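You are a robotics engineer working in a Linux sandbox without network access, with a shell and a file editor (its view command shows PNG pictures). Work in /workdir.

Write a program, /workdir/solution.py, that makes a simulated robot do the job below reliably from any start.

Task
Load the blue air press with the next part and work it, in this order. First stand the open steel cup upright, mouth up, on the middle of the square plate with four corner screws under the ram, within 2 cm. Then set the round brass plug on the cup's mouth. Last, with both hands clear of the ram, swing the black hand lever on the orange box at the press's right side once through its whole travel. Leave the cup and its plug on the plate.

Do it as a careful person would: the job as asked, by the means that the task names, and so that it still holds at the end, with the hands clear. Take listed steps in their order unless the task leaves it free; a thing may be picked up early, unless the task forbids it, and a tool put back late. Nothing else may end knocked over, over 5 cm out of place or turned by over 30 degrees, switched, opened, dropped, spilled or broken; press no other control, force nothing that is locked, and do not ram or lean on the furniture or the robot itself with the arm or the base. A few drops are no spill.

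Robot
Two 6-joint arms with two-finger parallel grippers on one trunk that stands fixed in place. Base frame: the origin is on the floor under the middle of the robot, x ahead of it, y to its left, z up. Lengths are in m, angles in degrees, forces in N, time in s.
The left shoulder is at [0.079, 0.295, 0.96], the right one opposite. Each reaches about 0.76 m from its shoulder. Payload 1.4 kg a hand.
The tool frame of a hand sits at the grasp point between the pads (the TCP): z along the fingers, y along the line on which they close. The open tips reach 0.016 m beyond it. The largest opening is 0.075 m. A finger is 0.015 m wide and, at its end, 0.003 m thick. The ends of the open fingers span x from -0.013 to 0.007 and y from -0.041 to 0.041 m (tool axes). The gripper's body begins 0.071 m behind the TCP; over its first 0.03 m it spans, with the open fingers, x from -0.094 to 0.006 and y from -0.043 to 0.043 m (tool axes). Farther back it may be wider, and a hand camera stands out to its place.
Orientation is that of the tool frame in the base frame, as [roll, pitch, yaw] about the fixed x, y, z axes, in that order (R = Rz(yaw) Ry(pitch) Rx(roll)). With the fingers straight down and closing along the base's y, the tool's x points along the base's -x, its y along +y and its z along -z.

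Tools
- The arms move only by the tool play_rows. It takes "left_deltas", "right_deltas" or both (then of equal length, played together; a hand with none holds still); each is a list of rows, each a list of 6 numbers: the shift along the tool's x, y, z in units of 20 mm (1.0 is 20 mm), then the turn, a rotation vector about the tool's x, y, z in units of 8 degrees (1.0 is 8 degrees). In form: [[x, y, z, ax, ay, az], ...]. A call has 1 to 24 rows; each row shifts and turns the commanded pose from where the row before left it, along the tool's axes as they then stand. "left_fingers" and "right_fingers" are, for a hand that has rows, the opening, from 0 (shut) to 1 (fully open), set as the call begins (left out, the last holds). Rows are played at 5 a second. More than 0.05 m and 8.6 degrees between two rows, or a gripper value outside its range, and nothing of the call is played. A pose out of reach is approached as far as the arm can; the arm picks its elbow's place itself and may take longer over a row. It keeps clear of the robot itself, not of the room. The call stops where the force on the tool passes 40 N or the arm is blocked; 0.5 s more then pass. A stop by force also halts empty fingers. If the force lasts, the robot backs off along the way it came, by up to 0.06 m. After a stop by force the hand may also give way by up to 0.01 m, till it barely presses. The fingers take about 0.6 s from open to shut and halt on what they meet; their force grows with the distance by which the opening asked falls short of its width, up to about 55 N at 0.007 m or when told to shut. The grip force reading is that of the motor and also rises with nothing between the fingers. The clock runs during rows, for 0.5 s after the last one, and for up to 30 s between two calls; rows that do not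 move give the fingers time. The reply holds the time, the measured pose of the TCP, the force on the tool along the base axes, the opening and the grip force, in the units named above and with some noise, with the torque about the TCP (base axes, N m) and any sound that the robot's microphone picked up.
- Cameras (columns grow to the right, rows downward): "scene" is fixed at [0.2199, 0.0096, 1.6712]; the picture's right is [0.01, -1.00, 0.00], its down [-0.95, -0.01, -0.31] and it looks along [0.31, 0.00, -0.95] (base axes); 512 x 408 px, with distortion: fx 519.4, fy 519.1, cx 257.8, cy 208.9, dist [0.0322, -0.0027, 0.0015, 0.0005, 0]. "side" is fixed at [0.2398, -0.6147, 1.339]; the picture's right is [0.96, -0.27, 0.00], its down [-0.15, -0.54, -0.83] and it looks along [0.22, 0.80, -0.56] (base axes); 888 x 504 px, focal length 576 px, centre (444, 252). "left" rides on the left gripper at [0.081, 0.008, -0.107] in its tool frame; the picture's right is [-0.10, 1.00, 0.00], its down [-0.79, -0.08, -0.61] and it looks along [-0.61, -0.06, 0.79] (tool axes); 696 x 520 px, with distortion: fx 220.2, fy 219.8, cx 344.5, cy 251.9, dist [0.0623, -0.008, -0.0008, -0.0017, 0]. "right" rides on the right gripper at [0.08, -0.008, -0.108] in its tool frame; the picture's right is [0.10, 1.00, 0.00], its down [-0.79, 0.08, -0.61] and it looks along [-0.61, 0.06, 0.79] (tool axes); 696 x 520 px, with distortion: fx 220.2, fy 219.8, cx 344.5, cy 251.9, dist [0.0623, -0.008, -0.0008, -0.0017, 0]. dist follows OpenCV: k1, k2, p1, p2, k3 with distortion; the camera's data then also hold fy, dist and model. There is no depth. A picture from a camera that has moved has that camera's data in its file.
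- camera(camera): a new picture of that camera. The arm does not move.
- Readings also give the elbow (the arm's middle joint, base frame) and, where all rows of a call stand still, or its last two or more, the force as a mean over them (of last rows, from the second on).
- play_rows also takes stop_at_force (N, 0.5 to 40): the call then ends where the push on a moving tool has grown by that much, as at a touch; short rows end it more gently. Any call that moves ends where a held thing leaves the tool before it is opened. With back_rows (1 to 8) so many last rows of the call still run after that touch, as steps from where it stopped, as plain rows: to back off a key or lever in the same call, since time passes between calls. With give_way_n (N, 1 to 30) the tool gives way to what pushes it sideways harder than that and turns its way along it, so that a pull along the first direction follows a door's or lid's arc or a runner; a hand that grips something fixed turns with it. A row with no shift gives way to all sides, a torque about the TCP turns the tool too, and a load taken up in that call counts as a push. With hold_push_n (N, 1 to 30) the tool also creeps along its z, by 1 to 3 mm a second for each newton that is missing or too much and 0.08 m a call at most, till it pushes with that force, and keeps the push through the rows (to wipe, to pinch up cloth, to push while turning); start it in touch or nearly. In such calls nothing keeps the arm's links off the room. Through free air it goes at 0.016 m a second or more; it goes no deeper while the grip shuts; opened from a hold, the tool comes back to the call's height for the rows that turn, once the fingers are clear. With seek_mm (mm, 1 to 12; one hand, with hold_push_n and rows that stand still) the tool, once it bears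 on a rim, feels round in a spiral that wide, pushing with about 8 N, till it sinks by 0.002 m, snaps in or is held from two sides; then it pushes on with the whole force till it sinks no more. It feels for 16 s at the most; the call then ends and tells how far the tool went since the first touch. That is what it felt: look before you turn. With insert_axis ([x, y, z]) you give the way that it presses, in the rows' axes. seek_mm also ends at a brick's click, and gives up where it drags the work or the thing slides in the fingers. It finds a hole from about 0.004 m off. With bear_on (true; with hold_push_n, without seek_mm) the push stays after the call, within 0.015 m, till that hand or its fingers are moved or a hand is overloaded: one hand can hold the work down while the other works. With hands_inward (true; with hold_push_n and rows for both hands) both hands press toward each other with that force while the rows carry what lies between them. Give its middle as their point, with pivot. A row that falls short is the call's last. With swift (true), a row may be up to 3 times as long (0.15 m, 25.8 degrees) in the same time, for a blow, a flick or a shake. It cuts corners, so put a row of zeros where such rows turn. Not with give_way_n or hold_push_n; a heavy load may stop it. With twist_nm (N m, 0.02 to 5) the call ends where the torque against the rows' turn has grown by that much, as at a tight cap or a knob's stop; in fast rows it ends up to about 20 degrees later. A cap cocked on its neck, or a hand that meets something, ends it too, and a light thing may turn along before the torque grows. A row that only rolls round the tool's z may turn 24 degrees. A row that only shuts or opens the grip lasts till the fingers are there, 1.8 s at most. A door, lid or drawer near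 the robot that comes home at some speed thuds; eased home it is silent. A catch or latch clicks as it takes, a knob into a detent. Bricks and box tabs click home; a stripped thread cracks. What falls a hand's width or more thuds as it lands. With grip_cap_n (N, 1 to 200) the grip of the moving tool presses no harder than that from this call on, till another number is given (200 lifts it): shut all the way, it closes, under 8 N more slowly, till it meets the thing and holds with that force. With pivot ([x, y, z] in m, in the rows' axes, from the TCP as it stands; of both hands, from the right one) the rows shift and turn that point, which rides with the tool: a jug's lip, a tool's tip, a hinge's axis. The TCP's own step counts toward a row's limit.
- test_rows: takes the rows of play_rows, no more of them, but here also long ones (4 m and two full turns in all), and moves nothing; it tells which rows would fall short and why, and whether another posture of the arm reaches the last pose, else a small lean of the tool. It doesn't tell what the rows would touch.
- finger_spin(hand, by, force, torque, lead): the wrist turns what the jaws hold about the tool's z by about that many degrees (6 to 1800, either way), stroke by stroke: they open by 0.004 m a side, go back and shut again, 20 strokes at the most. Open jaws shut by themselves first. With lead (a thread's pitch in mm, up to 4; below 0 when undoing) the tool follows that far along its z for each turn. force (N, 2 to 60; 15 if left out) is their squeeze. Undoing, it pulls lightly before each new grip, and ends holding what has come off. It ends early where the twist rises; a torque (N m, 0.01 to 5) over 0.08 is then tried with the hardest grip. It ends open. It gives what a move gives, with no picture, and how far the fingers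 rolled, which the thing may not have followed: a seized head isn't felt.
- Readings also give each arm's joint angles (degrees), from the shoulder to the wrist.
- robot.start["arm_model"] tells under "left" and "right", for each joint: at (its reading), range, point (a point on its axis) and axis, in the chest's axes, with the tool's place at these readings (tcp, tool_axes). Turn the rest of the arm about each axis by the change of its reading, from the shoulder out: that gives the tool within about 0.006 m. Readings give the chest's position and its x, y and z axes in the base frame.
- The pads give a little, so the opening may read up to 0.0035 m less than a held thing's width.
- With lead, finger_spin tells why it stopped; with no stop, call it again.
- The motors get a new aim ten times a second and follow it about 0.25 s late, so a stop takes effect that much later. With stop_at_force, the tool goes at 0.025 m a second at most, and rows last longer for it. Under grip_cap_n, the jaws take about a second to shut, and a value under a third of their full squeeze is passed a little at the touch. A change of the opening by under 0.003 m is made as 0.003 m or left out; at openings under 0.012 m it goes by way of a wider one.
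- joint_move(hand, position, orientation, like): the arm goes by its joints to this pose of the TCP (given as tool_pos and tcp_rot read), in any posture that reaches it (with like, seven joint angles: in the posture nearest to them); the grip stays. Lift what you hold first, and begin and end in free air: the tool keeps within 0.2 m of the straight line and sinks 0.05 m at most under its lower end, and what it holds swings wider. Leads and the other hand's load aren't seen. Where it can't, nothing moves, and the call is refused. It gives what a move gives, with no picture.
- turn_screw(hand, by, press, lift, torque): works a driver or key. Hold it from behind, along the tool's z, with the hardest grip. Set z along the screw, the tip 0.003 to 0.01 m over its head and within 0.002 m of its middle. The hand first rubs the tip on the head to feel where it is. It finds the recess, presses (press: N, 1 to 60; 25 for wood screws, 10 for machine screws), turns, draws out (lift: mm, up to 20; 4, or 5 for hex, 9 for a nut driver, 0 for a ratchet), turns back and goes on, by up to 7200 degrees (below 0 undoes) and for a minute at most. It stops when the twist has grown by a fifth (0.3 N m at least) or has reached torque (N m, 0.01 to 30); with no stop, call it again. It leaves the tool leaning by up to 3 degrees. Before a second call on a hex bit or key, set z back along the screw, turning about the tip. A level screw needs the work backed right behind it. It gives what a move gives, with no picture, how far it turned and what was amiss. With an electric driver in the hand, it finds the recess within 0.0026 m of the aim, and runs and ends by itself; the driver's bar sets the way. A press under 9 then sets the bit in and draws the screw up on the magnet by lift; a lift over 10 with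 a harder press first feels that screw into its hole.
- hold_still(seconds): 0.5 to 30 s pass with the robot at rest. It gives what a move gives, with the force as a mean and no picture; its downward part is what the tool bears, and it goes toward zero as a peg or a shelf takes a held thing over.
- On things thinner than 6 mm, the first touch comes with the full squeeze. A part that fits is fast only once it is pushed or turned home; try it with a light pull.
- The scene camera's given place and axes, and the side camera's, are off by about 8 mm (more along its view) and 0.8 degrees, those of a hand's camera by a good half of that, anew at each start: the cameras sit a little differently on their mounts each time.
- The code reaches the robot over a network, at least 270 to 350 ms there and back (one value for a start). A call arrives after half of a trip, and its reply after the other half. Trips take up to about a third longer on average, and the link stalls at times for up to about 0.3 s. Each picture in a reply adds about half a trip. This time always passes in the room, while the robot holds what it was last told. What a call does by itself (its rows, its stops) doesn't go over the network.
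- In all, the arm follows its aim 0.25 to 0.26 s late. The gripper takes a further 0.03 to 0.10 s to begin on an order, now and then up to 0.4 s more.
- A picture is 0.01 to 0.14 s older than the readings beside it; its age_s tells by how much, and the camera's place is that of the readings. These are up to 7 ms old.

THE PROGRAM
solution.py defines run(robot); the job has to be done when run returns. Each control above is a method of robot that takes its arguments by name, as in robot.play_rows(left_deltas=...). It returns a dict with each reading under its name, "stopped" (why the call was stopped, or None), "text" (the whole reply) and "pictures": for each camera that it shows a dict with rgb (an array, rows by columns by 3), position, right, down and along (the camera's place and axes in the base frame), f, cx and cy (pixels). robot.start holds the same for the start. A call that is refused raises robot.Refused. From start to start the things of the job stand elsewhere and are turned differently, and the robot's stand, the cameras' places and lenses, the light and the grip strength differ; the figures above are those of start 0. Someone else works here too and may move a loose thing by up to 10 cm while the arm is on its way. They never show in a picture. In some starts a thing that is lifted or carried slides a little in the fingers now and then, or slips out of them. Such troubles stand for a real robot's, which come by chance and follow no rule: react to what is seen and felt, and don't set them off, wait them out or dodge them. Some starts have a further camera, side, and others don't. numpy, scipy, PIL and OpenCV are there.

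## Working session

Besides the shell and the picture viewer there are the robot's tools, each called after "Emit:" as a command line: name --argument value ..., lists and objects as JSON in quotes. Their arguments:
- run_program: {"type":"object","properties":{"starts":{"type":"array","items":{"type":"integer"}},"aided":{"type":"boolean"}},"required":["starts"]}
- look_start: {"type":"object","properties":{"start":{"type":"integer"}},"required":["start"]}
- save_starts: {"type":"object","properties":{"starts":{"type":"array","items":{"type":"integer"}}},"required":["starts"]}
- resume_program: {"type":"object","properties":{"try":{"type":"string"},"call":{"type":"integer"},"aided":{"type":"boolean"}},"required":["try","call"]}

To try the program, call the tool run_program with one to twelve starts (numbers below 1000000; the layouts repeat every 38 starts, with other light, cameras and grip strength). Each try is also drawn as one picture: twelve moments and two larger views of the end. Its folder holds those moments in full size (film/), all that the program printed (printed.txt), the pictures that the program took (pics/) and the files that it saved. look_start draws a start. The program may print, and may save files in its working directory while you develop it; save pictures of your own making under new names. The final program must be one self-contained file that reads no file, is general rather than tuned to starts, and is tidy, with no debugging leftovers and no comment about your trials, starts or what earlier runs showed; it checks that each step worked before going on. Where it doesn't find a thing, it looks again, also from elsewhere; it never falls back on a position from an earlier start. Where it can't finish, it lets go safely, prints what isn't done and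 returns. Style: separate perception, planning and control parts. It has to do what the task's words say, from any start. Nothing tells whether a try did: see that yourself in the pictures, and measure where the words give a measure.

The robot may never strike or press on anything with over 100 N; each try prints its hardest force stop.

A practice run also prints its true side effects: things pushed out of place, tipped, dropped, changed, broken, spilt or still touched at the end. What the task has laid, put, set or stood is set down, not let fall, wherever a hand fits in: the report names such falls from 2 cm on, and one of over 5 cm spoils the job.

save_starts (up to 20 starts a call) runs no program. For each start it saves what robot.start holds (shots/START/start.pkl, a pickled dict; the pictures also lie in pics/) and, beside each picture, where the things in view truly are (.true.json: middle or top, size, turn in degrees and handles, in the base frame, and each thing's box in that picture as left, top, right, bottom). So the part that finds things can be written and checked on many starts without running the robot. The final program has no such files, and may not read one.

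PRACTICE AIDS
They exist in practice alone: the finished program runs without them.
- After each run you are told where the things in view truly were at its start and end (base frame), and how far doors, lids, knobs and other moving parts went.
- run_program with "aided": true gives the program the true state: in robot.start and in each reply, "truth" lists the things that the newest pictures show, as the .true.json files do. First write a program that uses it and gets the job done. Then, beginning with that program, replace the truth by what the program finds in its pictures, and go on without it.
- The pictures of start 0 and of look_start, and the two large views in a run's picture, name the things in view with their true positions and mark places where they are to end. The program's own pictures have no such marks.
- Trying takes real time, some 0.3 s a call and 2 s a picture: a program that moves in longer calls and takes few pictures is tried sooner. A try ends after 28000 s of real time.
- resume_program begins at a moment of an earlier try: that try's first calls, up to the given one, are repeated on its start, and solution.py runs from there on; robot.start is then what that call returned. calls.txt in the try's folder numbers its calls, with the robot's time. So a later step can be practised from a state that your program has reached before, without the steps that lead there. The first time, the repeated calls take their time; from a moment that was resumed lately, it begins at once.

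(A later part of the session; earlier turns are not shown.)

```bash
cd /workdir; cat p4_plan.py p5_hand.py
```

```text
# ---------------------------------------------------------------------------------------------------------------
# Planning
# ---------------------------------------------------------------------------------------------------------------
GOAL = np.array([0.0, 0.0, PLATE_Z])
WEIGHT = {"cup": 9.3, "plug": 4.5}
CLEARANCE = 0.025
CARRY_HEIGHT = PLATE_Z + CLEARANCE
EASY_STRETCH, FULL_STRETCH = 0.972, 0.992

# Places of the left hand from which it looks over the press. The first is also where it waits, clear of the ram.
VANTAGES = [(-0.23, 0.18, 1.03), (-0.17, 0.0, 1.03), (-0.10, 0.26, 1.02)]
# Places where the plug can be put aside.
SPARE_PLACES = [(0.0, 0.175, TABLE_Z), (-0.125, 0.17, TABLE_Z), (-0.128, 0.03, TABLE_Z)]
# Stages on the way to a grip: how far back and up from it.
STAGES = {"cup": [(0.07, 0.09), (0.045, 0.04), (0.025, 0.012), (0, 0)], "plug": [(0.03, 0.085), (0.008, 0.032), (0, 0)],
          "lever": [(0.06, 0.15), (0.02, 0.07)]}
# Ways to hold a part, the firmest first: how far the TCP is short of its axis and the finger tips are above its foot.
HOLDS = {"cup": [(0, 0.028), (0, 0.036), (0.003, 0.043), (0.008, 0.043)],
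         "plug": [(0.003, 0.006), (0.0035, 0.009), (0.004, 0.0125), (0.004, 0.0163)]}
# How near the hand has to be to its grip: outward, sideways and up.
GRIP_TOLERANCE = {"cup": (0.003, 0.001, 0.004), "plug": (0.002, 0.0015, 0.002)}


def pointing(tilt):
    """The tool's axes with the fingers leaning forward from straight down by tilt."""
    return pitched(180 - tilt)


def tip_depth(tilt):
    """How far the fingers reach below the TCP."""
    return float(np.max(-Pose(R=pointing(tilt)).carry(FINGER_TIP)[:, 2]))


def level_distance(a, b):
    return np.linalg.norm((a - b)[..., :2], axis=-1)


def at_height(point, z):
    return np.array([point[0], point[1], z])


def backed_off(pose, back, up):
    """The tool's pose drawn back level from where the fingers point, and raised."""
    return pose.shifted(up * UP - back * unit(np.cross(pose.R[:, 1], UP)))


class ArmModel:
    """What an arm can reach and how it gives under a load, from the robot's model of it (base frame)."""

    STIFFNESS = (80.0, 80.0, 10.5)  # shoulder, elbow and wrist, N m per radian

    def __init__(self, start, side):
        model = start["arm_model"][side]
        chest = Pose(start["chest position"], np.array(start["chest axes"]).T)
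        self.hub, shoulder, _, elbow, wrist = chest.carry(np.array(model["point"][:5]))
        self.hub[2] = shoulder[2]
        self.offset, self.upper, self.fore = np.linalg.norm([shoulder - self.hub, elbow - shoulder, wrist - elbow], axis=1)
        self.wrist = (chest @ Pose(model["tcp"], np.array(model["tool_axes"]).T)).inverse().carry(wrist)

    def stretch(self, tool):
        """The distance from the shoulder to the wrist, as a share of the greatest."""
        wrist = tool.carry(self.wrist)
        return np.hypot(level_distance(wrist, self.hub) - self.offset, wrist[2] - self.hub[2]) / (self.upper + self.fore)

    def joints(self, tool):
        """Where the shoulder, the elbow and the wrist are, and the axis about which all three lift the hand."""
        wrist = tool.carry(self.wrist)
        out = unit((wrist - self.hub) * [1, 1, 0])
        shoulder, axis = self.hub + self.offset * out, np.cross(out, UP)
        span = np.linalg.norm(wrist - shoulder)
        rise = np.arccos(min(1.0, (self.upper ** 2 + span ** 2 - self.fore ** 2) / (2 * self.upper * span)))
        return (shoulder, shoulder + self.upper * turn(rise * axis) @ unit(wrist - shoulder), wrist), axis

    def command_for(self, tool, load):
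        """The pose to command so that the tool rests at this one with load (N) hanging from it."""
        joints, axis = self.joints(tool)
        command = tool
        for joint, stiffness in reversed(list(zip(joints, self.STIFFNESS))):
            torque = load * np.cross(tool.position - joint, UP) @ axis
            command = Pose(joint, turn(torque / stiffness * axis)) @ Pose(-joint) @ command
        return command


def hand_points(gap):
    """Points on the fingers, open and at this gap, on the gripper's body and on its camera, in the tool frame."""
    lines = [line for opening in (FULL_GAP, gap) for finger in gripper_parts("left", opening)[0] for line in finger]
    lines += [np.array([(x, -y, z), (x, y, z)]) / 1000 for x, y, z in HAND_BARS]
    return Outline.along(lines, 0.003).points


def touches(points, hulls, margin):
    """Whether any point is in the press or in one of the round things with these hulls, or within margin beside them."""
    low, high = BOXES[..., 0] - [margin, margin, 0], BOXES[..., 1] + [margin, margin, 0.001]
    if ((points[:, None] > low) & (points[:, None] < high)).all(2).any():
        return True
    for hull in hulls:
        middle = hull.mean(0)
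        beside = level_distance(points, middle) < level_distance(hull, middle).max() + margin
        if (beside & (points[:, 2] < hull[:, 2].max() - 0.001)).any():
            return True
    return False


class Grip:
    """A way to take a round part: the level direction in which the fingers point, and the tool's pose on the part."""

    def __init__(self, heading, tool):
        self.heading, self.tool = heading, tool

    def at(self, part):
        axis = part.R[:, 2] if part.lean() > UPRIGHT else UP
        left = unit(np.cross(axis, self.heading))
        return Pose(part.position, np.stack([np.cross(left, axis), left, axis], 1)) @ self.tool


def plan_grip(hand, solid, part, place, hulls):
    """The firmest and easiest grip that can take the part, stand it upright at place and touch nothing else, or None."""
    choices = []
    for rank, (short, tips) in enumerate(HOLDS[solid.name]):
        for tilt in range(25, 70, 2):
            tool = Pose((-short, 0, tips + tip_depth(tilt)), pointing(tilt))
            placing = hand.facing(place) @ tool
            stretch_there = hand.stretch(placing.shifted(CLEARANCE * UP))
            for swing in (0, -15, 15, -30, 30, -45, 45) if stretch_there < FULL_STRETCH else ():
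                grip = Grip(turn(np.radians(swing) * UP) @ hand.facing(part.position).R[:, 0], tool)
                stretch = max(stretch_there, hand.stretch(grip.at(part)))
                cost = 1.5 * rank + abs(tilt - 35) / 12 + (swing / 20) ** 2 + 100 * max(0, stretch - EASY_STRETCH)
                if stretch < FULL_STRETCH:
                    choices.append((cost, grip, placing))
    points = hand_points(2 * solid.radius)
    for _, grip, placing in sorted(choices, key=lambda choice: choice[0]):
        poses = [backed_off(grip.at(part), *stage) for stage in STAGES[solid.name][::-1]] + [placing]
        if not any(touches(pose.carry(points), hulls, 0.003) for pose in poses):
            return grip
    return None


def lever_grip(angle):
    return Pose(lever_pose(angle).carry(LEVER_LENGTH * UP), pointing(30))


def carrying(hand, held, place):
    """The tool's pose that has the held thing's foot at place, as upright as the arm's reach allows."""
    poses = [hand.facing(place) @ Pose(R=pitched(-lean)) @ held.inverse() for lean in range(16)]
    return next((pose for pose in poses if hand.stretch(pose) < FULL_STRETCH), poses[-1])


def route(solid, start, end, hulls):
    """Places for the solid's foot from start to above end: low over the press, and higher from where a thing is near."""
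    line, height, places = np.linspace(start, end, 25), max(CARRY_HEIGHT, start[2]), []
    for hull in hulls:
        near = level_distance(line[:, None], hull).min(1) < solid.radius + CLEARANCE
        above = hull[:, 2].max() + 0.8 * CLEARANCE
        if near.any() and above > height:
            places += [at_height(line[near.argmax()], z) for z in (height, above)]
            height = above
    return places + [at_height(end, height)]


def spare_place(cup):
    places = np.array(SPARE_PLACES)
    return places[np.minimum(level_distance(places, cup.position), 0.12).argmax()]


def is_centred(cup):
    return level_distance(cup.position, GOAL) < 0.014 and cup.lean() < UPRIGHT


def is_on(plug, cup):
    return level_distance(plug.position, cup.position) < CUP.radius and plug.position[2] > cup.position[2] + CUP.height / 2


def is_seated(plug, cup, lean):
    return plug.lean() < lean and level_distance(plug.position, cup.position) < 0.007


# ---------------------------------------------------------------------------------------------------------------
# Control: one hand
# ---------------------------------------------------------------------------------------------------------------
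class Setback(Exception):
    """A step has not worked; the hand lets go and the job goes on from a fresh look."""


class Hand:
    """An arm with its gripper and camera. Its poses are true ones in the press's frame.

    The readings are off by a shift and a twist, which each picture of the press measures anew."""

    def __init__(self, robot, side):
        self.robot, self.side = robot, side
        self.arm = ArmModel(robot.start, side)
        self.press, self.shift, self.twist, self.placed = Pose(), np.zeros(3), np.eye(3), False
        self.take(robot.start)
        self.aim, self.load = self.read.R, 0.0
        view = View(robot.start["pictures"][side]).in_frame(self.read)
        self.nominal = view.camera
        self.mounted, self.mount_share = fit_mount(view, side, self.gap)

    def take(self, reply):
        angles = reply[self.side + "_tcp_rot"]
        self.read = Pose(reply[self.side + "_tool_pos"], Rotation.from_euler("xyz", angles, degrees=True).as_matrix())
        self.gap = reply[self.side + "_finger_gap"]

    @property
    def pose(self):
        read = self.press.inverse() @ self.read
        return Pose(read.position + self.shift, self.twist @ read.R)

    def reading_at(self, pose):
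        return self.press @ Pose(pose.position - self.shift, self.twist.T @ pose.R)

    def stretch(self, pose):
        return self.arm.stretch(self.reading_at(pose))

    def holds(self, solid):
        return abs(self.gap + 0.001 - 2 * solid.radius) < 0.004

    def facing(self, point):
        """The upright frame at this point whose x axis leads away from the arm's hub."""
        out = point - self.press.inverse().carry(self.arm.hub)
        return Pose(point, turn(np.arctan2(out[1], out[0]) * UP))

    def look(self, bodies=()):
        """A picture of the hand's camera in the press's frame. bodies are point sets that may hide the press."""
        view = View(self.robot.camera(camera=self.side)["pictures"][self.side])
        self.read = view.camera @ self.nominal.inverse()
        if not self.placed and self.gap > FULL_GAP - 0.002:
            self.mounted, self.mount_share = best_fit([(self.mounted, self.mount_share),
                                                       fit_mount(view.at(self.nominal), self.side, self.gap)])
        mount = self.mounted.camera
        view = without_gripper(view.at(mount), self.side, self.gap).at(self.pose @ mount)
        narrow, wide = [(0.004, 1.0, 1), (0.010, 3.0, 5)] if self.placed else [(0.018, 4.0, 10), (0.025, 5.0, 20)]
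        fit = fit_press(view.covered_by(bodies), *narrow)
        if fit[1] < 0.55:
            farther = fit_press(view.covered_by(bodies), *wide)
            fit = farther if farther[1] > fit[1] + 0.07 else fit
        self.press_share = fit[1]  # dev
        if fit[1] > 0.35:
            true, read = fit[0].camera @ mount.inverse(), self.press.inverse() @ self.read
            self.shift, self.twist, self.placed = true.position - read.position, true.R @ read.R.T, True
        trace("look", self, view.at(self.pose @ mount))  # dev
        return view.at(self.pose @ mount)

    def play(self, rows, opening=None, **options):
        """Plays rows of shifts (m) and turns (rad) in the tool's axes. A stop is a Setback."""
        units = np.repeat([0.02, np.radians(8)], 3)
        if opening is not None:
            options[self.side + "_fingers"] = float(opening / FULL_GAP)
        for first in range(0, len(rows), 24):
            batch = np.array(rows[first:first + 24])
            try:
                reply = self.robot.play_rows(**{self.side + "_deltas": (batch / units).tolist()}, **options)
            except self.robot.Refused as refusal:
                raise Setback(f"a move of the {self.side} arm was refused: {refusal}")
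            self.take(reply)
            trace("play", self, reply)  # dev
            if reply["stopped"]:
                self.aim, self.load = self.read.R, 0.0
                raise Setback(f"the {self.side} arm was {reply['stopped'].split(';')[0]}")
            if batch.any() and "out of reach" in reply["text"]:
                self.aim = self.arm.command_for(self.read, self.load).R
                raise Setback(f"the {self.side} arm could not reach its aim")
            for row in batch:
                self.aim = self.aim @ turn(row[3:])

    def follow(self, legs, step=0.03, rest=2, **options):
        """Goes along legs, each a pose and the load (N) that the hand is to bear there, easing in and out of each."""
        rows, aim, here, load = [], self.aim, self.read, self.load
        command = self.arm.command_for(here, load)
        for pose, new_load in legs:
            there = self.reading_at(pose)
            length, angle = command.distance(self.arm.command_for(there, new_load))
            count = int(np.ceil(np.pi / 2 * max(length / step, angle / 7, 1e-3)))
            for part in (1 - np.cos(np.pi * np.arange(1, count + 1) / count)) / 2:
                goal = self.arm.command_for(here.toward(there, part), load + part * (new_load - load))
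                swing = rotation_vector(goal.R @ command.R.T)
                rows.append(np.r_[(goal.position - command.position) @ aim, swing @ aim])
                command, aim = goal, turn(swing) @ aim
            here, load = there, new_load
        self.load = load
        self.play(rows + [np.zeros(6)] * rest, **options)

    def move(self, *poses, **options):
        self.follow([(pose, self.load) for pose in poses], **options)

    def miss(self, pose):
        """How far the hand has yet to go to this pose: outward, to the left and up."""
        return (pose.position - self.pose.position) @ self.facing(pose.position).R

    def settle(self, pose, within, **options):
        """Moves to the pose, then works against the joints' friction till it is within these distances of it.

        The joints stick and slip, most of all up and down, so those corrections are eased and small turns left out."""
        for attempt in range(5):
            miss = self.miss(pose)
            if attempt and (np.abs(miss) < within).all():
                break
            shift = self.facing(pose.position).R @ (miss * [1, 1, 0.6 if attempt else 1])
            axes = pose.R if self.pose.distance(pose)[1] > 2 else self.pose.R
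            self.move(Pose(self.pose.position + shift, axes), **options)

    def set_fingers(self, opening):
        self.play([np.zeros(6)] * 5, opening)
```

```bash
cd /workdir; cat p6_job.py p9_dev.py; cat x_seat.py
```

```text
# ---------------------------------------------------------------------------------------------------------------
# Control: the job
# ---------------------------------------------------------------------------------------------------------------
LOAD_ATTEMPTS, LEVER_ATTEMPTS = 24, 4
LEVER_OPENING = 0.055


def report(setback):
    print("Setback:", setback)
    trace("SETBACK", setback)  # dev


def park(hand):
    """Takes the hand back beside the robot, out of the fixed cameras' way."""
    hand.move(hand.press.inverse() @ Pose((0.28, np.sign(hand.arm.hub[1]) * 0.33, 1.0), pointing(20)), opening=FULL_GAP)


def find_press(robot, hands):
    for hand in hands:
        park(hand)
    fit = NO_FIT
    for camera in ("scene", "side", "scene"):
        if camera in robot.start["pictures"] and fit[1] < 0.5:
            fit = best_fit([fit, locate_press(View(robot.camera(camera=camera)["pictures"][camera]))])
    trace("press", *fit)  # dev
    if fit[1] < 0.3:
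        raise Setback("the press was not found")
    for hand in hands:
        hand.press = fit[0]


def go_to_vantage(hand, vantage):
    hand.move(hand.facing(np.array(vantage)) @ Pose(R=pointing(42)), opening=FULL_GAP)


def survey(hand, first):
    """The cup and the plug, from one vantage after the other. The plug may stay unseen till the cup is in its place."""
    missing = CUP
    for vantage in np.roll(VANTAGES, -first, axis=0):
        go_to_vantage(hand, vantage)
        view = hand.look()
        cup = find_cup(view) if hand.placed else None
        if cup:
            missing, plug = PLUG, find_plug(view, cup)
            if plug or not is_centred(cup):
                return cup, plug
    raise Setback(f"the {missing.name} was not found standing on the press's table")


def seen(part, solid):
    if part is None:
        raise Setback(f"the {solid.name} was not where it had been")
    return part


def sight_resting(hand, solid, part, hulls):
    view = hand.look([part.carry(solid.hull), *hulls])
    return seen(find_resting(view, solid, part), solid)


def sight_stack(hand, cup):
    """The cup and the plug that lies on it."""
    view = hand.look([cup.carry(CUP.hull), cup.carry(PLUG.hull + SEAT_HEIGHT * UP)])
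    plug = seen(fit_plug_on(view, cup)[0], PLUG)
    return seen(find_resting(view.covered_by([plug.carry(PLUG.hull)], 1), CUP, cup), CUP), plug


def sight_held(hand, solid, held, hulls):
    """The held thing's pose in the tool frame, and the picture."""
    if not hand.holds(solid):
        raise Setback(f"the {solid.name} slipped out of the fingers")
    view = hand.look([(hand.pose @ held).carry(solid.hull), *hulls])
    part = find_held(view, solid, hand.pose @ held)
    return (hand.pose.inverse() @ part if part else held), view


def grasp(hand, solid, part, grip, sight):
    """Closes in on the part by stages, looking at each, and grips it. Gives its pose in the tool frame."""
    stages, within = STAGES[solid.name], np.array(GRIP_TOLERANCE[solid.name])
    for stage in stages + [stages[-1]] * 2:
        hand.settle(backed_off(grip.at(part), *stage), within * (1 + stage[1] * np.array([30, 30, 50])))
        part = sight(part)
        if (np.abs(hand.miss(grip.at(part))) < 1.5 * within).all():
            break
    hand.set_fingers(0.0)
    if not hand.holds(solid):
        raise Setback(f"the fingers did not close on the {solid.name}")
    own = hand.pose.inverse() @ part
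    return Pose(own.position * [1, 0, 1], pitched(np.degrees(np.arctan2(own.R[0, 2], own.R[2, 2]))))


def lift(hand, solid, held, hulls):
    """Takes up the held thing's weight, raises it clear and looks how it hangs."""
    weight, foot = WEIGHT[solid.name], (hand.pose @ held).position
    rise = max(CARRY_HEIGHT - foot[2], CLEARANCE)
    hand.follow([(hand.pose, weight), (hand.pose.shifted(rise * UP), weight)], step=0.012, rest=0)
    return sight_held(hand, solid, held, hulls)[0]


def set_down(hand, solid, held, place, hulls):
    """Carries the held thing to place, lowers it and gives up its weight, all in one slow move."""
    poses = [carrying(hand, held, point) for point in route(solid, (hand.pose @ held).position, place, hulls) + [place]]
    hand.follow([(pose, WEIGHT[solid.name]) for pose in poses] + [(poses[-1], 0.0)], step=0.04, stop_at_force=40)


def let_go(hand):
    """Opens the fingers and draws them back and up, past whatever stands between them."""
    hand.set_fingers(FULL_GAP)
    hand.load = 0.0
    hand.move(backed_off(hand.pose, 0.012, 0.03), backed_off(hand.pose, 0.05, 0.08), step=0.015)


def planned_grip(hand, solid, part, place, hulls):
    grip = plan_grip(hand, solid, part, place, hulls)
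    if grip is None:
        raise Setback(f"the {solid.name} lies where the hand cannot take it")
    trace("grip", np.degrees(np.arctan2(grip.heading[1], grip.heading[0])).round(), 180 - grip.tool.lean().round(), grip.tool)  # dev
    return grip


def place_cup(hand, cup, plug):
    """Stands the cup on the middle of the plate, and sets it down anew if it has landed wide of it."""
    hulls = [plug.carry(PLUG.hull)] if plug else []
    held = grasp(hand, CUP, cup, planned_grip(hand, CUP, cup, GOAL, hulls), lambda part: sight_resting(hand, CUP, part, hulls))
    for _ in range(3):
        held = lift(hand, CUP, held, hulls)
        lag = 0.004 * unit((GOAL - (hand.pose @ held).position) * [1, 1, 0])
        set_down(hand, CUP, held, GOAL + lag, hulls)
        held, _ = sight_held(hand, CUP, held, hulls)
        if level_distance((hand.pose @ held).position, GOAL) < 0.010:
            break
    let_go(hand)


def take_plug(hand, plug, cup, place):
    """Grips the plug in a way that can also set it down at place, and lifts it."""
    hulls = [cup.carry(CUP.hull)]

    def sight(part):
        return sight_stack(hand, cup)[1] if is_on(plug, cup) else sight_resting(hand, PLUG, part, hulls)

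    return lift(hand, PLUG, grasp(hand, PLUG, plug, planned_grip(hand, PLUG, plug, place, hulls), sight), hulls)


def put_plug_aside(hand, held, cup):
    set_down(hand, PLUG, held, spare_place(cup), [cup.carry(CUP.hull)])
    let_go(hand)


def sight_over(hand, held, cup):
    """The held plug's pose in the tool frame and the cup below it, both from one picture."""
    held, view = sight_held(hand, PLUG, held, [cup.carry(CUP.hull)])
    return held, seen(find_resting(view.covered_by([(hand.pose @ held).carry(PLUG.hull)], 1), CUP, cup), CUP)


def seat_plug(hand, held, cup):
    """Brings the held plug over the cup, lines the two up by sight and lowers it into the mouth."""
    places = route(PLUG, (hand.pose @ held).position, cup.position, [cup.carry(CUP.hull)])
    hand.move(*[carrying(hand, held, place) for place in places])
    for gap in (0.006, 0.002, 0.002, 0.002):
        held, cup = sight_over(hand, held, cup)
        foot, mouth = (hand.pose @ held).position, cup.position + CUP.height * UP
        if foot[2] < mouth[2] + 0.008 and level_distance(foot, mouth) < 0.0015:
            break
        hand.settle(carrying(hand, held, mouth + gap * UP), (0.0005 + gap / 4, 0.0005 + gap / 6, 0.006), step=0.015)
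    lower_plug(hand, held, cup)


def lower_plug(hand, held, cup):
    down = hand.pose.shifted(cup.position + SEAT_HEIGHT * UP - (hand.pose @ held).position)
    hand.follow([(down, hand.load), (down, 0.0)], step=0.006)


def place_plug(hand, plug, cup):
    held = take_plug(hand, plug, cup, cup.position + SEAT_HEIGHT * UP)
    try:
        seat_plug(hand, held, cup)
    except Setback:
        if hand.holds(PLUG):
            put_plug_aside(hand, held, find_resting(hand.look(), CUP) or cup)
        raise
    let_go(hand)


def inspect(hand, cup):
    """The cup and the plug on it, from close by."""
    hand.move(backed_off(hand.facing(cup.position + 0.08 * UP) @ Pose(R=pointing(42)), 0.045, 0.05))
    return sight_stack(hand, cup)


def load_press(hand):
    """Looks at how things stand and does the step that is due, till the plug lies on the centred cup. Gives the cup."""
    setbacks = reseatings = 0
    for _ in range(LOAD_ATTEMPTS):
        try:
            cup, plug = survey(hand, setbacks // 2)
            if not is_centred(cup):
                if plug and (is_on(plug, cup) or level_distance(plug.position, GOAL) < 0.085):
                    put_plug_aside(hand, take_plug(hand, plug, cup, spare_place(cup)), cup)
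                else:
                    place_cup(hand, cup, plug)
            else:
                if is_on(plug, cup):
                    cup, plug = inspect(hand, cup)
                    if is_seated(plug, cup, 6 if reseatings < 2 else 15):
                        hand.move(backed_off(hand.pose, 0.05, 0.03))
                        go_to_vantage(hand, VANTAGES[0])
                        return cup
                    reseatings += 1
                place_plug(hand, plug, cup)
            setbacks = 0
        except Setback as setback:
            report(setback)
            setbacks += 1
            if hand.pose.position[2] < 0.95:
                let_go(hand)
    raise Setback("the press could not be loaded")


def is_still_loaded(hand, cup):
    try:
        cup, plug = sight_stack(hand, cup)
    except Setback:
        return False
    return level_distance(cup.position, GOAL) < 0.017 and is_on(plug, cup)


def sight_lever(hand, stage):
    """The lever's angle, seen from this stage of the way to its upper end."""
    hand.settle(backed_off(lever_grip(-LEVER_TRAVEL), *stage), 0.008, opening=FULL_GAP if stage[1] > 0.1 else LEVER_OPENING)
    angle = find_lever(hand.look())
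    trace("lever", angle)  # dev
    return angle if hand.placed else None


def take_lever(hand):
    """Grips the lever's handle. Gives its angle."""
    for _ in range(LEVER_ATTEMPTS):
        try:
            angle = seen([sight_lever(hand, stage) for stage in STAGES["lever"]][-1], LEVER)
            hand.settle(backed_off(lever_grip(angle), 0.01, 0.035), 0.005)
            hand.settle(lever_grip(angle), 0.003)
            hand.set_fingers(0.0)
            if hand.holds(LEVER):
                return angle
            raise Setback("the fingers did not close on the lever")
        except Setback as setback:
            report(setback)
            leave_lever(hand)
    raise Setback("the lever could not be gripped")


def leave_lever(hand):
    hand.set_fingers(LEVER_OPENING)
    hand.move(backed_off(hand.pose, 0.04, 0.05))


def push_lever(hand, angle):
    """Leads the gripped lever down its arc till it meets its stop. Gives the angle that the hand has come to."""
    offset = hand.pose.position - lever_grip(angle).position
    for _ in range(3):
        arc = np.linspace(angle, LEVER_TRAVEL + 5, 2 + max(0, int((LEVER_TRAVEL - angle) / 3)))[1:]
        try:
            hand.move(*[lever_grip(each).shifted(offset) for each in arc], stop_at_force=18)
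        except Setback:
            pass
        angle = lever_angle(hand.pose.position - offset)
        trace("lever", angle)  # dev
        if angle > LEVER_TRAVEL - 6 or not hand.holds(LEVER):
            break
    return angle


def swing_lever(hand, angle):
    """Swings the gripped lever to its lower end, lets go and looks whether it is there."""
    for _ in range(LEVER_ATTEMPTS):
        felt = push_lever(hand, angle)
        leave_lever(hand)
        angle = sight_lever(hand, STAGES["lever"][-1])
        if (felt if angle is None else (felt + angle) / 2) > LEVER_TRAVEL - 8:
            return
        angle = take_lever(hand)
    raise Setback("the lever did not go through its whole travel")


def withdraw(hand):
    """Lets go, if need be, and takes the hand away from the press."""
    try:
        if hand.placed and hand.pose.position[2] < 0.95:
            let_go(hand)
        park(hand)
    except Setback as setback:
        report(setback)


def run(robot):
    left, right = Hand(robot, "left"), Hand(robot, "right")
    undone = "the press is not loaded and the lever is not swung"
    try:
        find_press(robot, (left, right))
        for _ in range(LEVER_ATTEMPTS):
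            cup = load_press(left)
            angle = take_lever(right)
            if is_still_loaded(left, cup):
                break
            leave_lever(right)
        else:
            raise Setback("the load does not stay in its place")
        undone = "the lever is not swung"
        swing_lever(right, angle)
        print("Done: the cup and its plug stand on the plate, and the lever is swung.")
    except Setback as setback:
        print(f"Not done: {undone}, since {setback}.")
    for hand in (right, left):
        withdraw(hand)


import pickle as _pk, traceback as _tb
np.set_printoptions(precision=1, suppress=True, linewidth=200)
_LOG, _TR, _ST = [], [], {"truth": {}, "origin": None, "n": 0, "keep": False, "out": []}
def _p(*a):
    _ST["out"].append(" ".join(str(x) for x in a))
def trace(kind, *a):
    n = _ST["n"]
    if _ST["keep"]: _TR.append((n, kind, [copy.copy(x) if isinstance(x, Hand) else x for x in a]))
    if kind == "play":
        h, r = a
        _p(n, f"t{r['time']}", h.side[0], "at", h.pose.position * 1000, "tilt %.1f" % (180 - h.pose.lean()), "F", np.array(r.get(h.side + "_mean force", r[h.side + "_ft_force"])), "gap %.1f" % (h.gap * 1000), r[h.side + "_grasp_force"], r["stopped"] or "")
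    elif kind == "look":
        h = a[0]
        _p(n, "   look", h.side[0], "at", h.pose.position * 1000, "shift", h.shift * 1000, "twist", np.degrees(rotation_vector(h.twist)), "sh %.2f" % h.press_share)
    elif kind == "part":
        tag, view, solid, pose, share = a
        t = _ST["truth"].get({"cup": "steel housing", "plug": "brass end plug"}.get(solid.name))
        e = ""
        if pose is None: return _p(n, "     ", tag, solid.name, "none")
        if t and _ST["origin"] is not None:
            e = f"err {(pose.carry(UP * solid.height / 2) + _ST['origin'] - t['centre']) * 1000} true tilt {t['tilt']}"
        _p(n, "     ", tag, solid.name, pose.position * 1000, "lean %.1f" % pose.lean(), "sh %.2f" % share, e)
    else:
        _p(n, kind, *[x.position * 1000 if isinstance(x, Pose) else x for x in a])
class _Spy:
    def __init__(s, r):
        s.r, s.start, s.Refused = r, r.start, r.Refused
        s.note("start", {}, r.start)
    def note(s, name, kw, reply):
        _LOG.append((name, kw, reply))
        if name != "start": _ST["n"] += 1
        if "truth" in reply:
            _ST["truth"] = {t["name"]: t for t in reply["truth"]}
            if "press bolster" in _ST["truth"]: _ST["origin"] = np.array(_ST["truth"]["press bolster"]["top"]) * [1, 1, 0]
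            if "press lever" in _ST["truth"] and _ST["truth"]["press lever"]["now"] != _ST.get("lever", -25.0):
                _ST["lever"] = _ST["truth"]["press lever"]["now"]; _p(_ST["n"], "TRUE LEVER", _ST["lever"])
        if "sound" in reply or "heard" in reply: _p(_ST["n"], "SOUND", reply.get("sound"), reply.get("heard"))
        return reply
    def __getattr__(s, name):
        return lambda **kw: s.note(name, kw, getattr(s.r, name)(**kw))
_run = run
def run(robot, save=True):
    try:
        _run(_Spy(robot))
    except Exception:
        _p(_tb.format_exc()); print(_tb.format_exc()[-600:])
    finally:
        if save:
            _pk.dump(_LOG, open("log.pkl", "wb")); open("trace.txt", "w").write("\n".join(_ST["out"]) + "\n")

_K = [0]
def _rel(tag):
    t = _ST["truth"]; p, c = t.get("brass end plug"), t.get("steel housing")
    if p and c: _p(_ST["n"], "RES", tag, (np.array(p["centre"]) - c["centre"]) * 1000, "tilt", p["tilt"], "cup", (np.array(c["centre"]) - _ST["origin"])[:2] * 1000)
def lower_plug(hand, held, cup):
    k = _K[0]; _K[0] += 1
    mode = MODES[k % len(MODES)]
    off = OFFS[(k // len(MODES)) % len(OFFS)]
    _rel(f"{mode} off {off} before")
    down = hand.pose.shifted(cup.position + SEAT_HEIGHT * UP - (hand.pose @ held).position + np.array(off + (0,)) / 1000)
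    if mode == "A":
        hand.follow([(down, hand.load), (down, 0.0)], step=0.006)
    elif mode[0] == "B":
        hand.follow([(down, hand.load), (down, -float(mode[1:]))], step=0.008)
        _rel("  pressed")
        hand.follow([(down, 0.0)], step=0.008)
    elif mode[0] in "SH":
        hand.follow([(down, hand.load), (down, 0.0)], step=0.006)
        _rel("  lowered")
        kw = dict(seek_mm=3) if mode[0] == "S" else dict(give_way_n=2)
        r = hand.robot.play_rows(left_deltas=[[0] * 6] * 8, hold_push_n=float(mode[1:]), insert_axis=(-UP @ hand.aim).tolist(), **kw)
        hand.take(r); trace("play", hand, r); _p([l for l in r["text"].split("\n") if "seek" in l or "felt" in l or "push" in l])
        hand.aim = hand.read.R
    _rel("  down")
def load_press(hand):
    for i in range(N):
        try:
            cup, plug = survey(hand, 0)
            if not is_centred(cup) and not (plug and is_on(plug, cup)):
                place_cup(hand, cup, plug); continue
            if is_on(plug, cup): cup, plug = inspect(hand, cup)
            place_plug(hand, plug, cup)
            _rel("  RELEASED")
        except Setback as e:
            report(e)
            if hand.pose.position[2] < 0.95: let_go(hand)
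    raise Setback("end")
```

```bash
cd /workdir; ls runs; cat tl.py rp.py t10.py; ls runs/016_start15; cat runs/016_start15/printed.txt | tail -30
```

```text
003_start0
004_start0
005_start0
006_start0
007_start0
008_start0
009_start0
010_start0
011_start0
012_start0
013_start0
014_start0
015_start1
015_start15
015_start2
015_start21
015_start3
015_start7
016_start1
016_start15
016_start2
016_start21
016_start3
016_start7
017_start0
017_start15
017_start7
import pickle,sys,glob,numpy as np
from scipy.spatial.transform import Rotation
np.set_printoptions(precision=1,suppress=True,linewidth=200)
d=glob.glob(f'runs/{sys.argv[1]}')[0]
L=pickle.load(open(d+'/log.pkl','rb'));last={};O=None
for n,(name,kw,r) in enumerate(L):
    T={t['name']:t for t in r.get('truth',[])}
    if 'press bolster' in T: O=np.array(T['press bolster']['top'])*[1,1,0]
    for k in('steel housing','brass end plug'):
        if k in T:
            s=(tuple(T[k]['centre']),T[k]['tilt'])
            if s!=last.get(k):
                last[k]=s;rel=''
                if 'left_tool_pos' in r: rel=f"rel {(np.array(s[0])-r['left_tool_pos'])*1000} gap {r['left_finger_gap']*1000:.1f} t{r['time']} rows {len(kw.get('left_deltas',[]))} {r.get('heard','')}"
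                print(n,name,k[:5],(np.array(s[0])-O)*1000,'tilt',s[1],rel,(r.get('stopped') or '')[:70])
from dv import *
import sol
class Fake:
    class Refused(Exception): pass
    def __init__(s,L): s.L=L;s.start=L[0][2];s.i=0
    def __getattr__(s,name):
        def f(**kw):
            s.i+=1
            if s.i>=len(s.L): raise SystemExit
            assert s.L[s.i][0]==name,(s.i,name,s.L[s.i][0])
            return s.L[s.i][2]
        return f
def replay(run):
    import glob
    d=f'runs/{run}'
    L=pickle.load(open(d+'/log.pkl','rb'));sol._ST.update(keep=True,n=0,out=[],truth={});sol._TR.clear()
    try: sol.run(Fake(L),save=False)
    except SystemExit: pass
    return L,list(sol._TR)
if __name__=='__main__':
    L,T=replay(sys.argv[1]);lo,hi=(int(a) for a in sys.argv[3:5]) if len(sys.argv)>3 else (0,999)
    T=[t for t in T if lo<=t[0]<=hi]
    if sys.argv[2]=='look':
        ims=[]
        for n,k,a in T:
            if k=='look': im=draw(a[1],press_outline(a[1]).points,z=1,flip=True);cv2.putText(im,str(n),(5,20),0,0.7,(255,255,0),2);ims.append(im)
        mont(ims,3,'v/a.png',1800)
    else:
        mont([zpart(a[1],a[2],a[3],80,3,f'{n} {a[0]} {a[4]:.2f}') for n,k,a in T if k=='part' and a[3] is not None],4,'v/a.png')
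from dv import *
np.set_printoptions(precision=1,suppress=True,linewidth=200)
class R: pass
def hand(s,side='left'):
    h=Hand.__new__(Hand);h.side=side;h.arm=ArmModel(load(s),side);h.press=Pose(origin(s));h.shift=np.zeros(3);h.twist=np.eye(3);return h
def desc(h,g,part):
    if g is None: return 'NONE'
    f=h.facing(part.position).R[:,0]
    t=180-g.tool.lean()
    return f"sw{np.degrees(np.arctan2(np.cross(f,g.heading)[2],f@g.heading)):.0f} t{t:.0f} tips{(g.tool.position[2]-tip_depth(t))*1000:.1f} st{h.stretch(g.at(part)):.3f}"
if __name__=='__main__':
  for s in (0,1,2,4,7,8,15,16,18,19,25,29,34):
    T=truth(s);O=origin(s);h=hand(s)
    cup=Pose(np.array(T['steel housing']['centre'])-O-0.03*UP);plug=Pose(np.array(T['brass end plug']['centre'])-O-0.011*UP)
    t0=time.time()
    g=plan_grip(h,CUP,cup,GOAL,[plug.carry(PLUG.hull)]);c=Pose(GOAL)
    g2=plan_grip(h,PLUG,plug,GOAL+SEAT_HEIGHT*UP,[c.carry(CUP.hull)])
    t1=time.time()-t0
    pl=Pose(GOAL+[0,0,0.0575],turn([0.19,0,0]));g3=plan_grip(h,PLUG,pl,GOAL+SEAT_HEIGHT*UP,[c.carry(CUP.hull)])
    c2=Pose(GOAL+[0.054,-0.057,0]);g4=plan_grip(h,CUP,c2,GOAL,[])
    p2=Pose((0.028,0.117,0.7912),turn([-0.47,0,0]));g5=plan_grip(h,PLUG,p2,GOAL+SEAT_HEIGHT*UP,[c.carry(CUP.hull)])
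    p3=Pose((0.0,0.07,0.795));g6=plan_grip(h,PLUG,p3,GOAL+SEAT_HEIGHT*UP,[c.carry(CUP.hull)])
    print(s,O[:2]*1000,'%.1fs'%t1,desc(h,g,cup),desc(h,g2,plug),'cocked '+desc(h,g3,pl),'far '+desc(h,g4,c2),'lean '+desc(h,g5,p2),'adj '+desc(h,g6,p3),sep=' | ')
calls.txt
film
film.png
log.pkl
pics
printed.txt
solution.py
trace.txt
Setback: the left arm could not reach its aim
Setback: the left arm was stopped in row 18 (left hand): the arm was blocked
Done: the cup and its plug stand on the plate, and the lever is swung.
```

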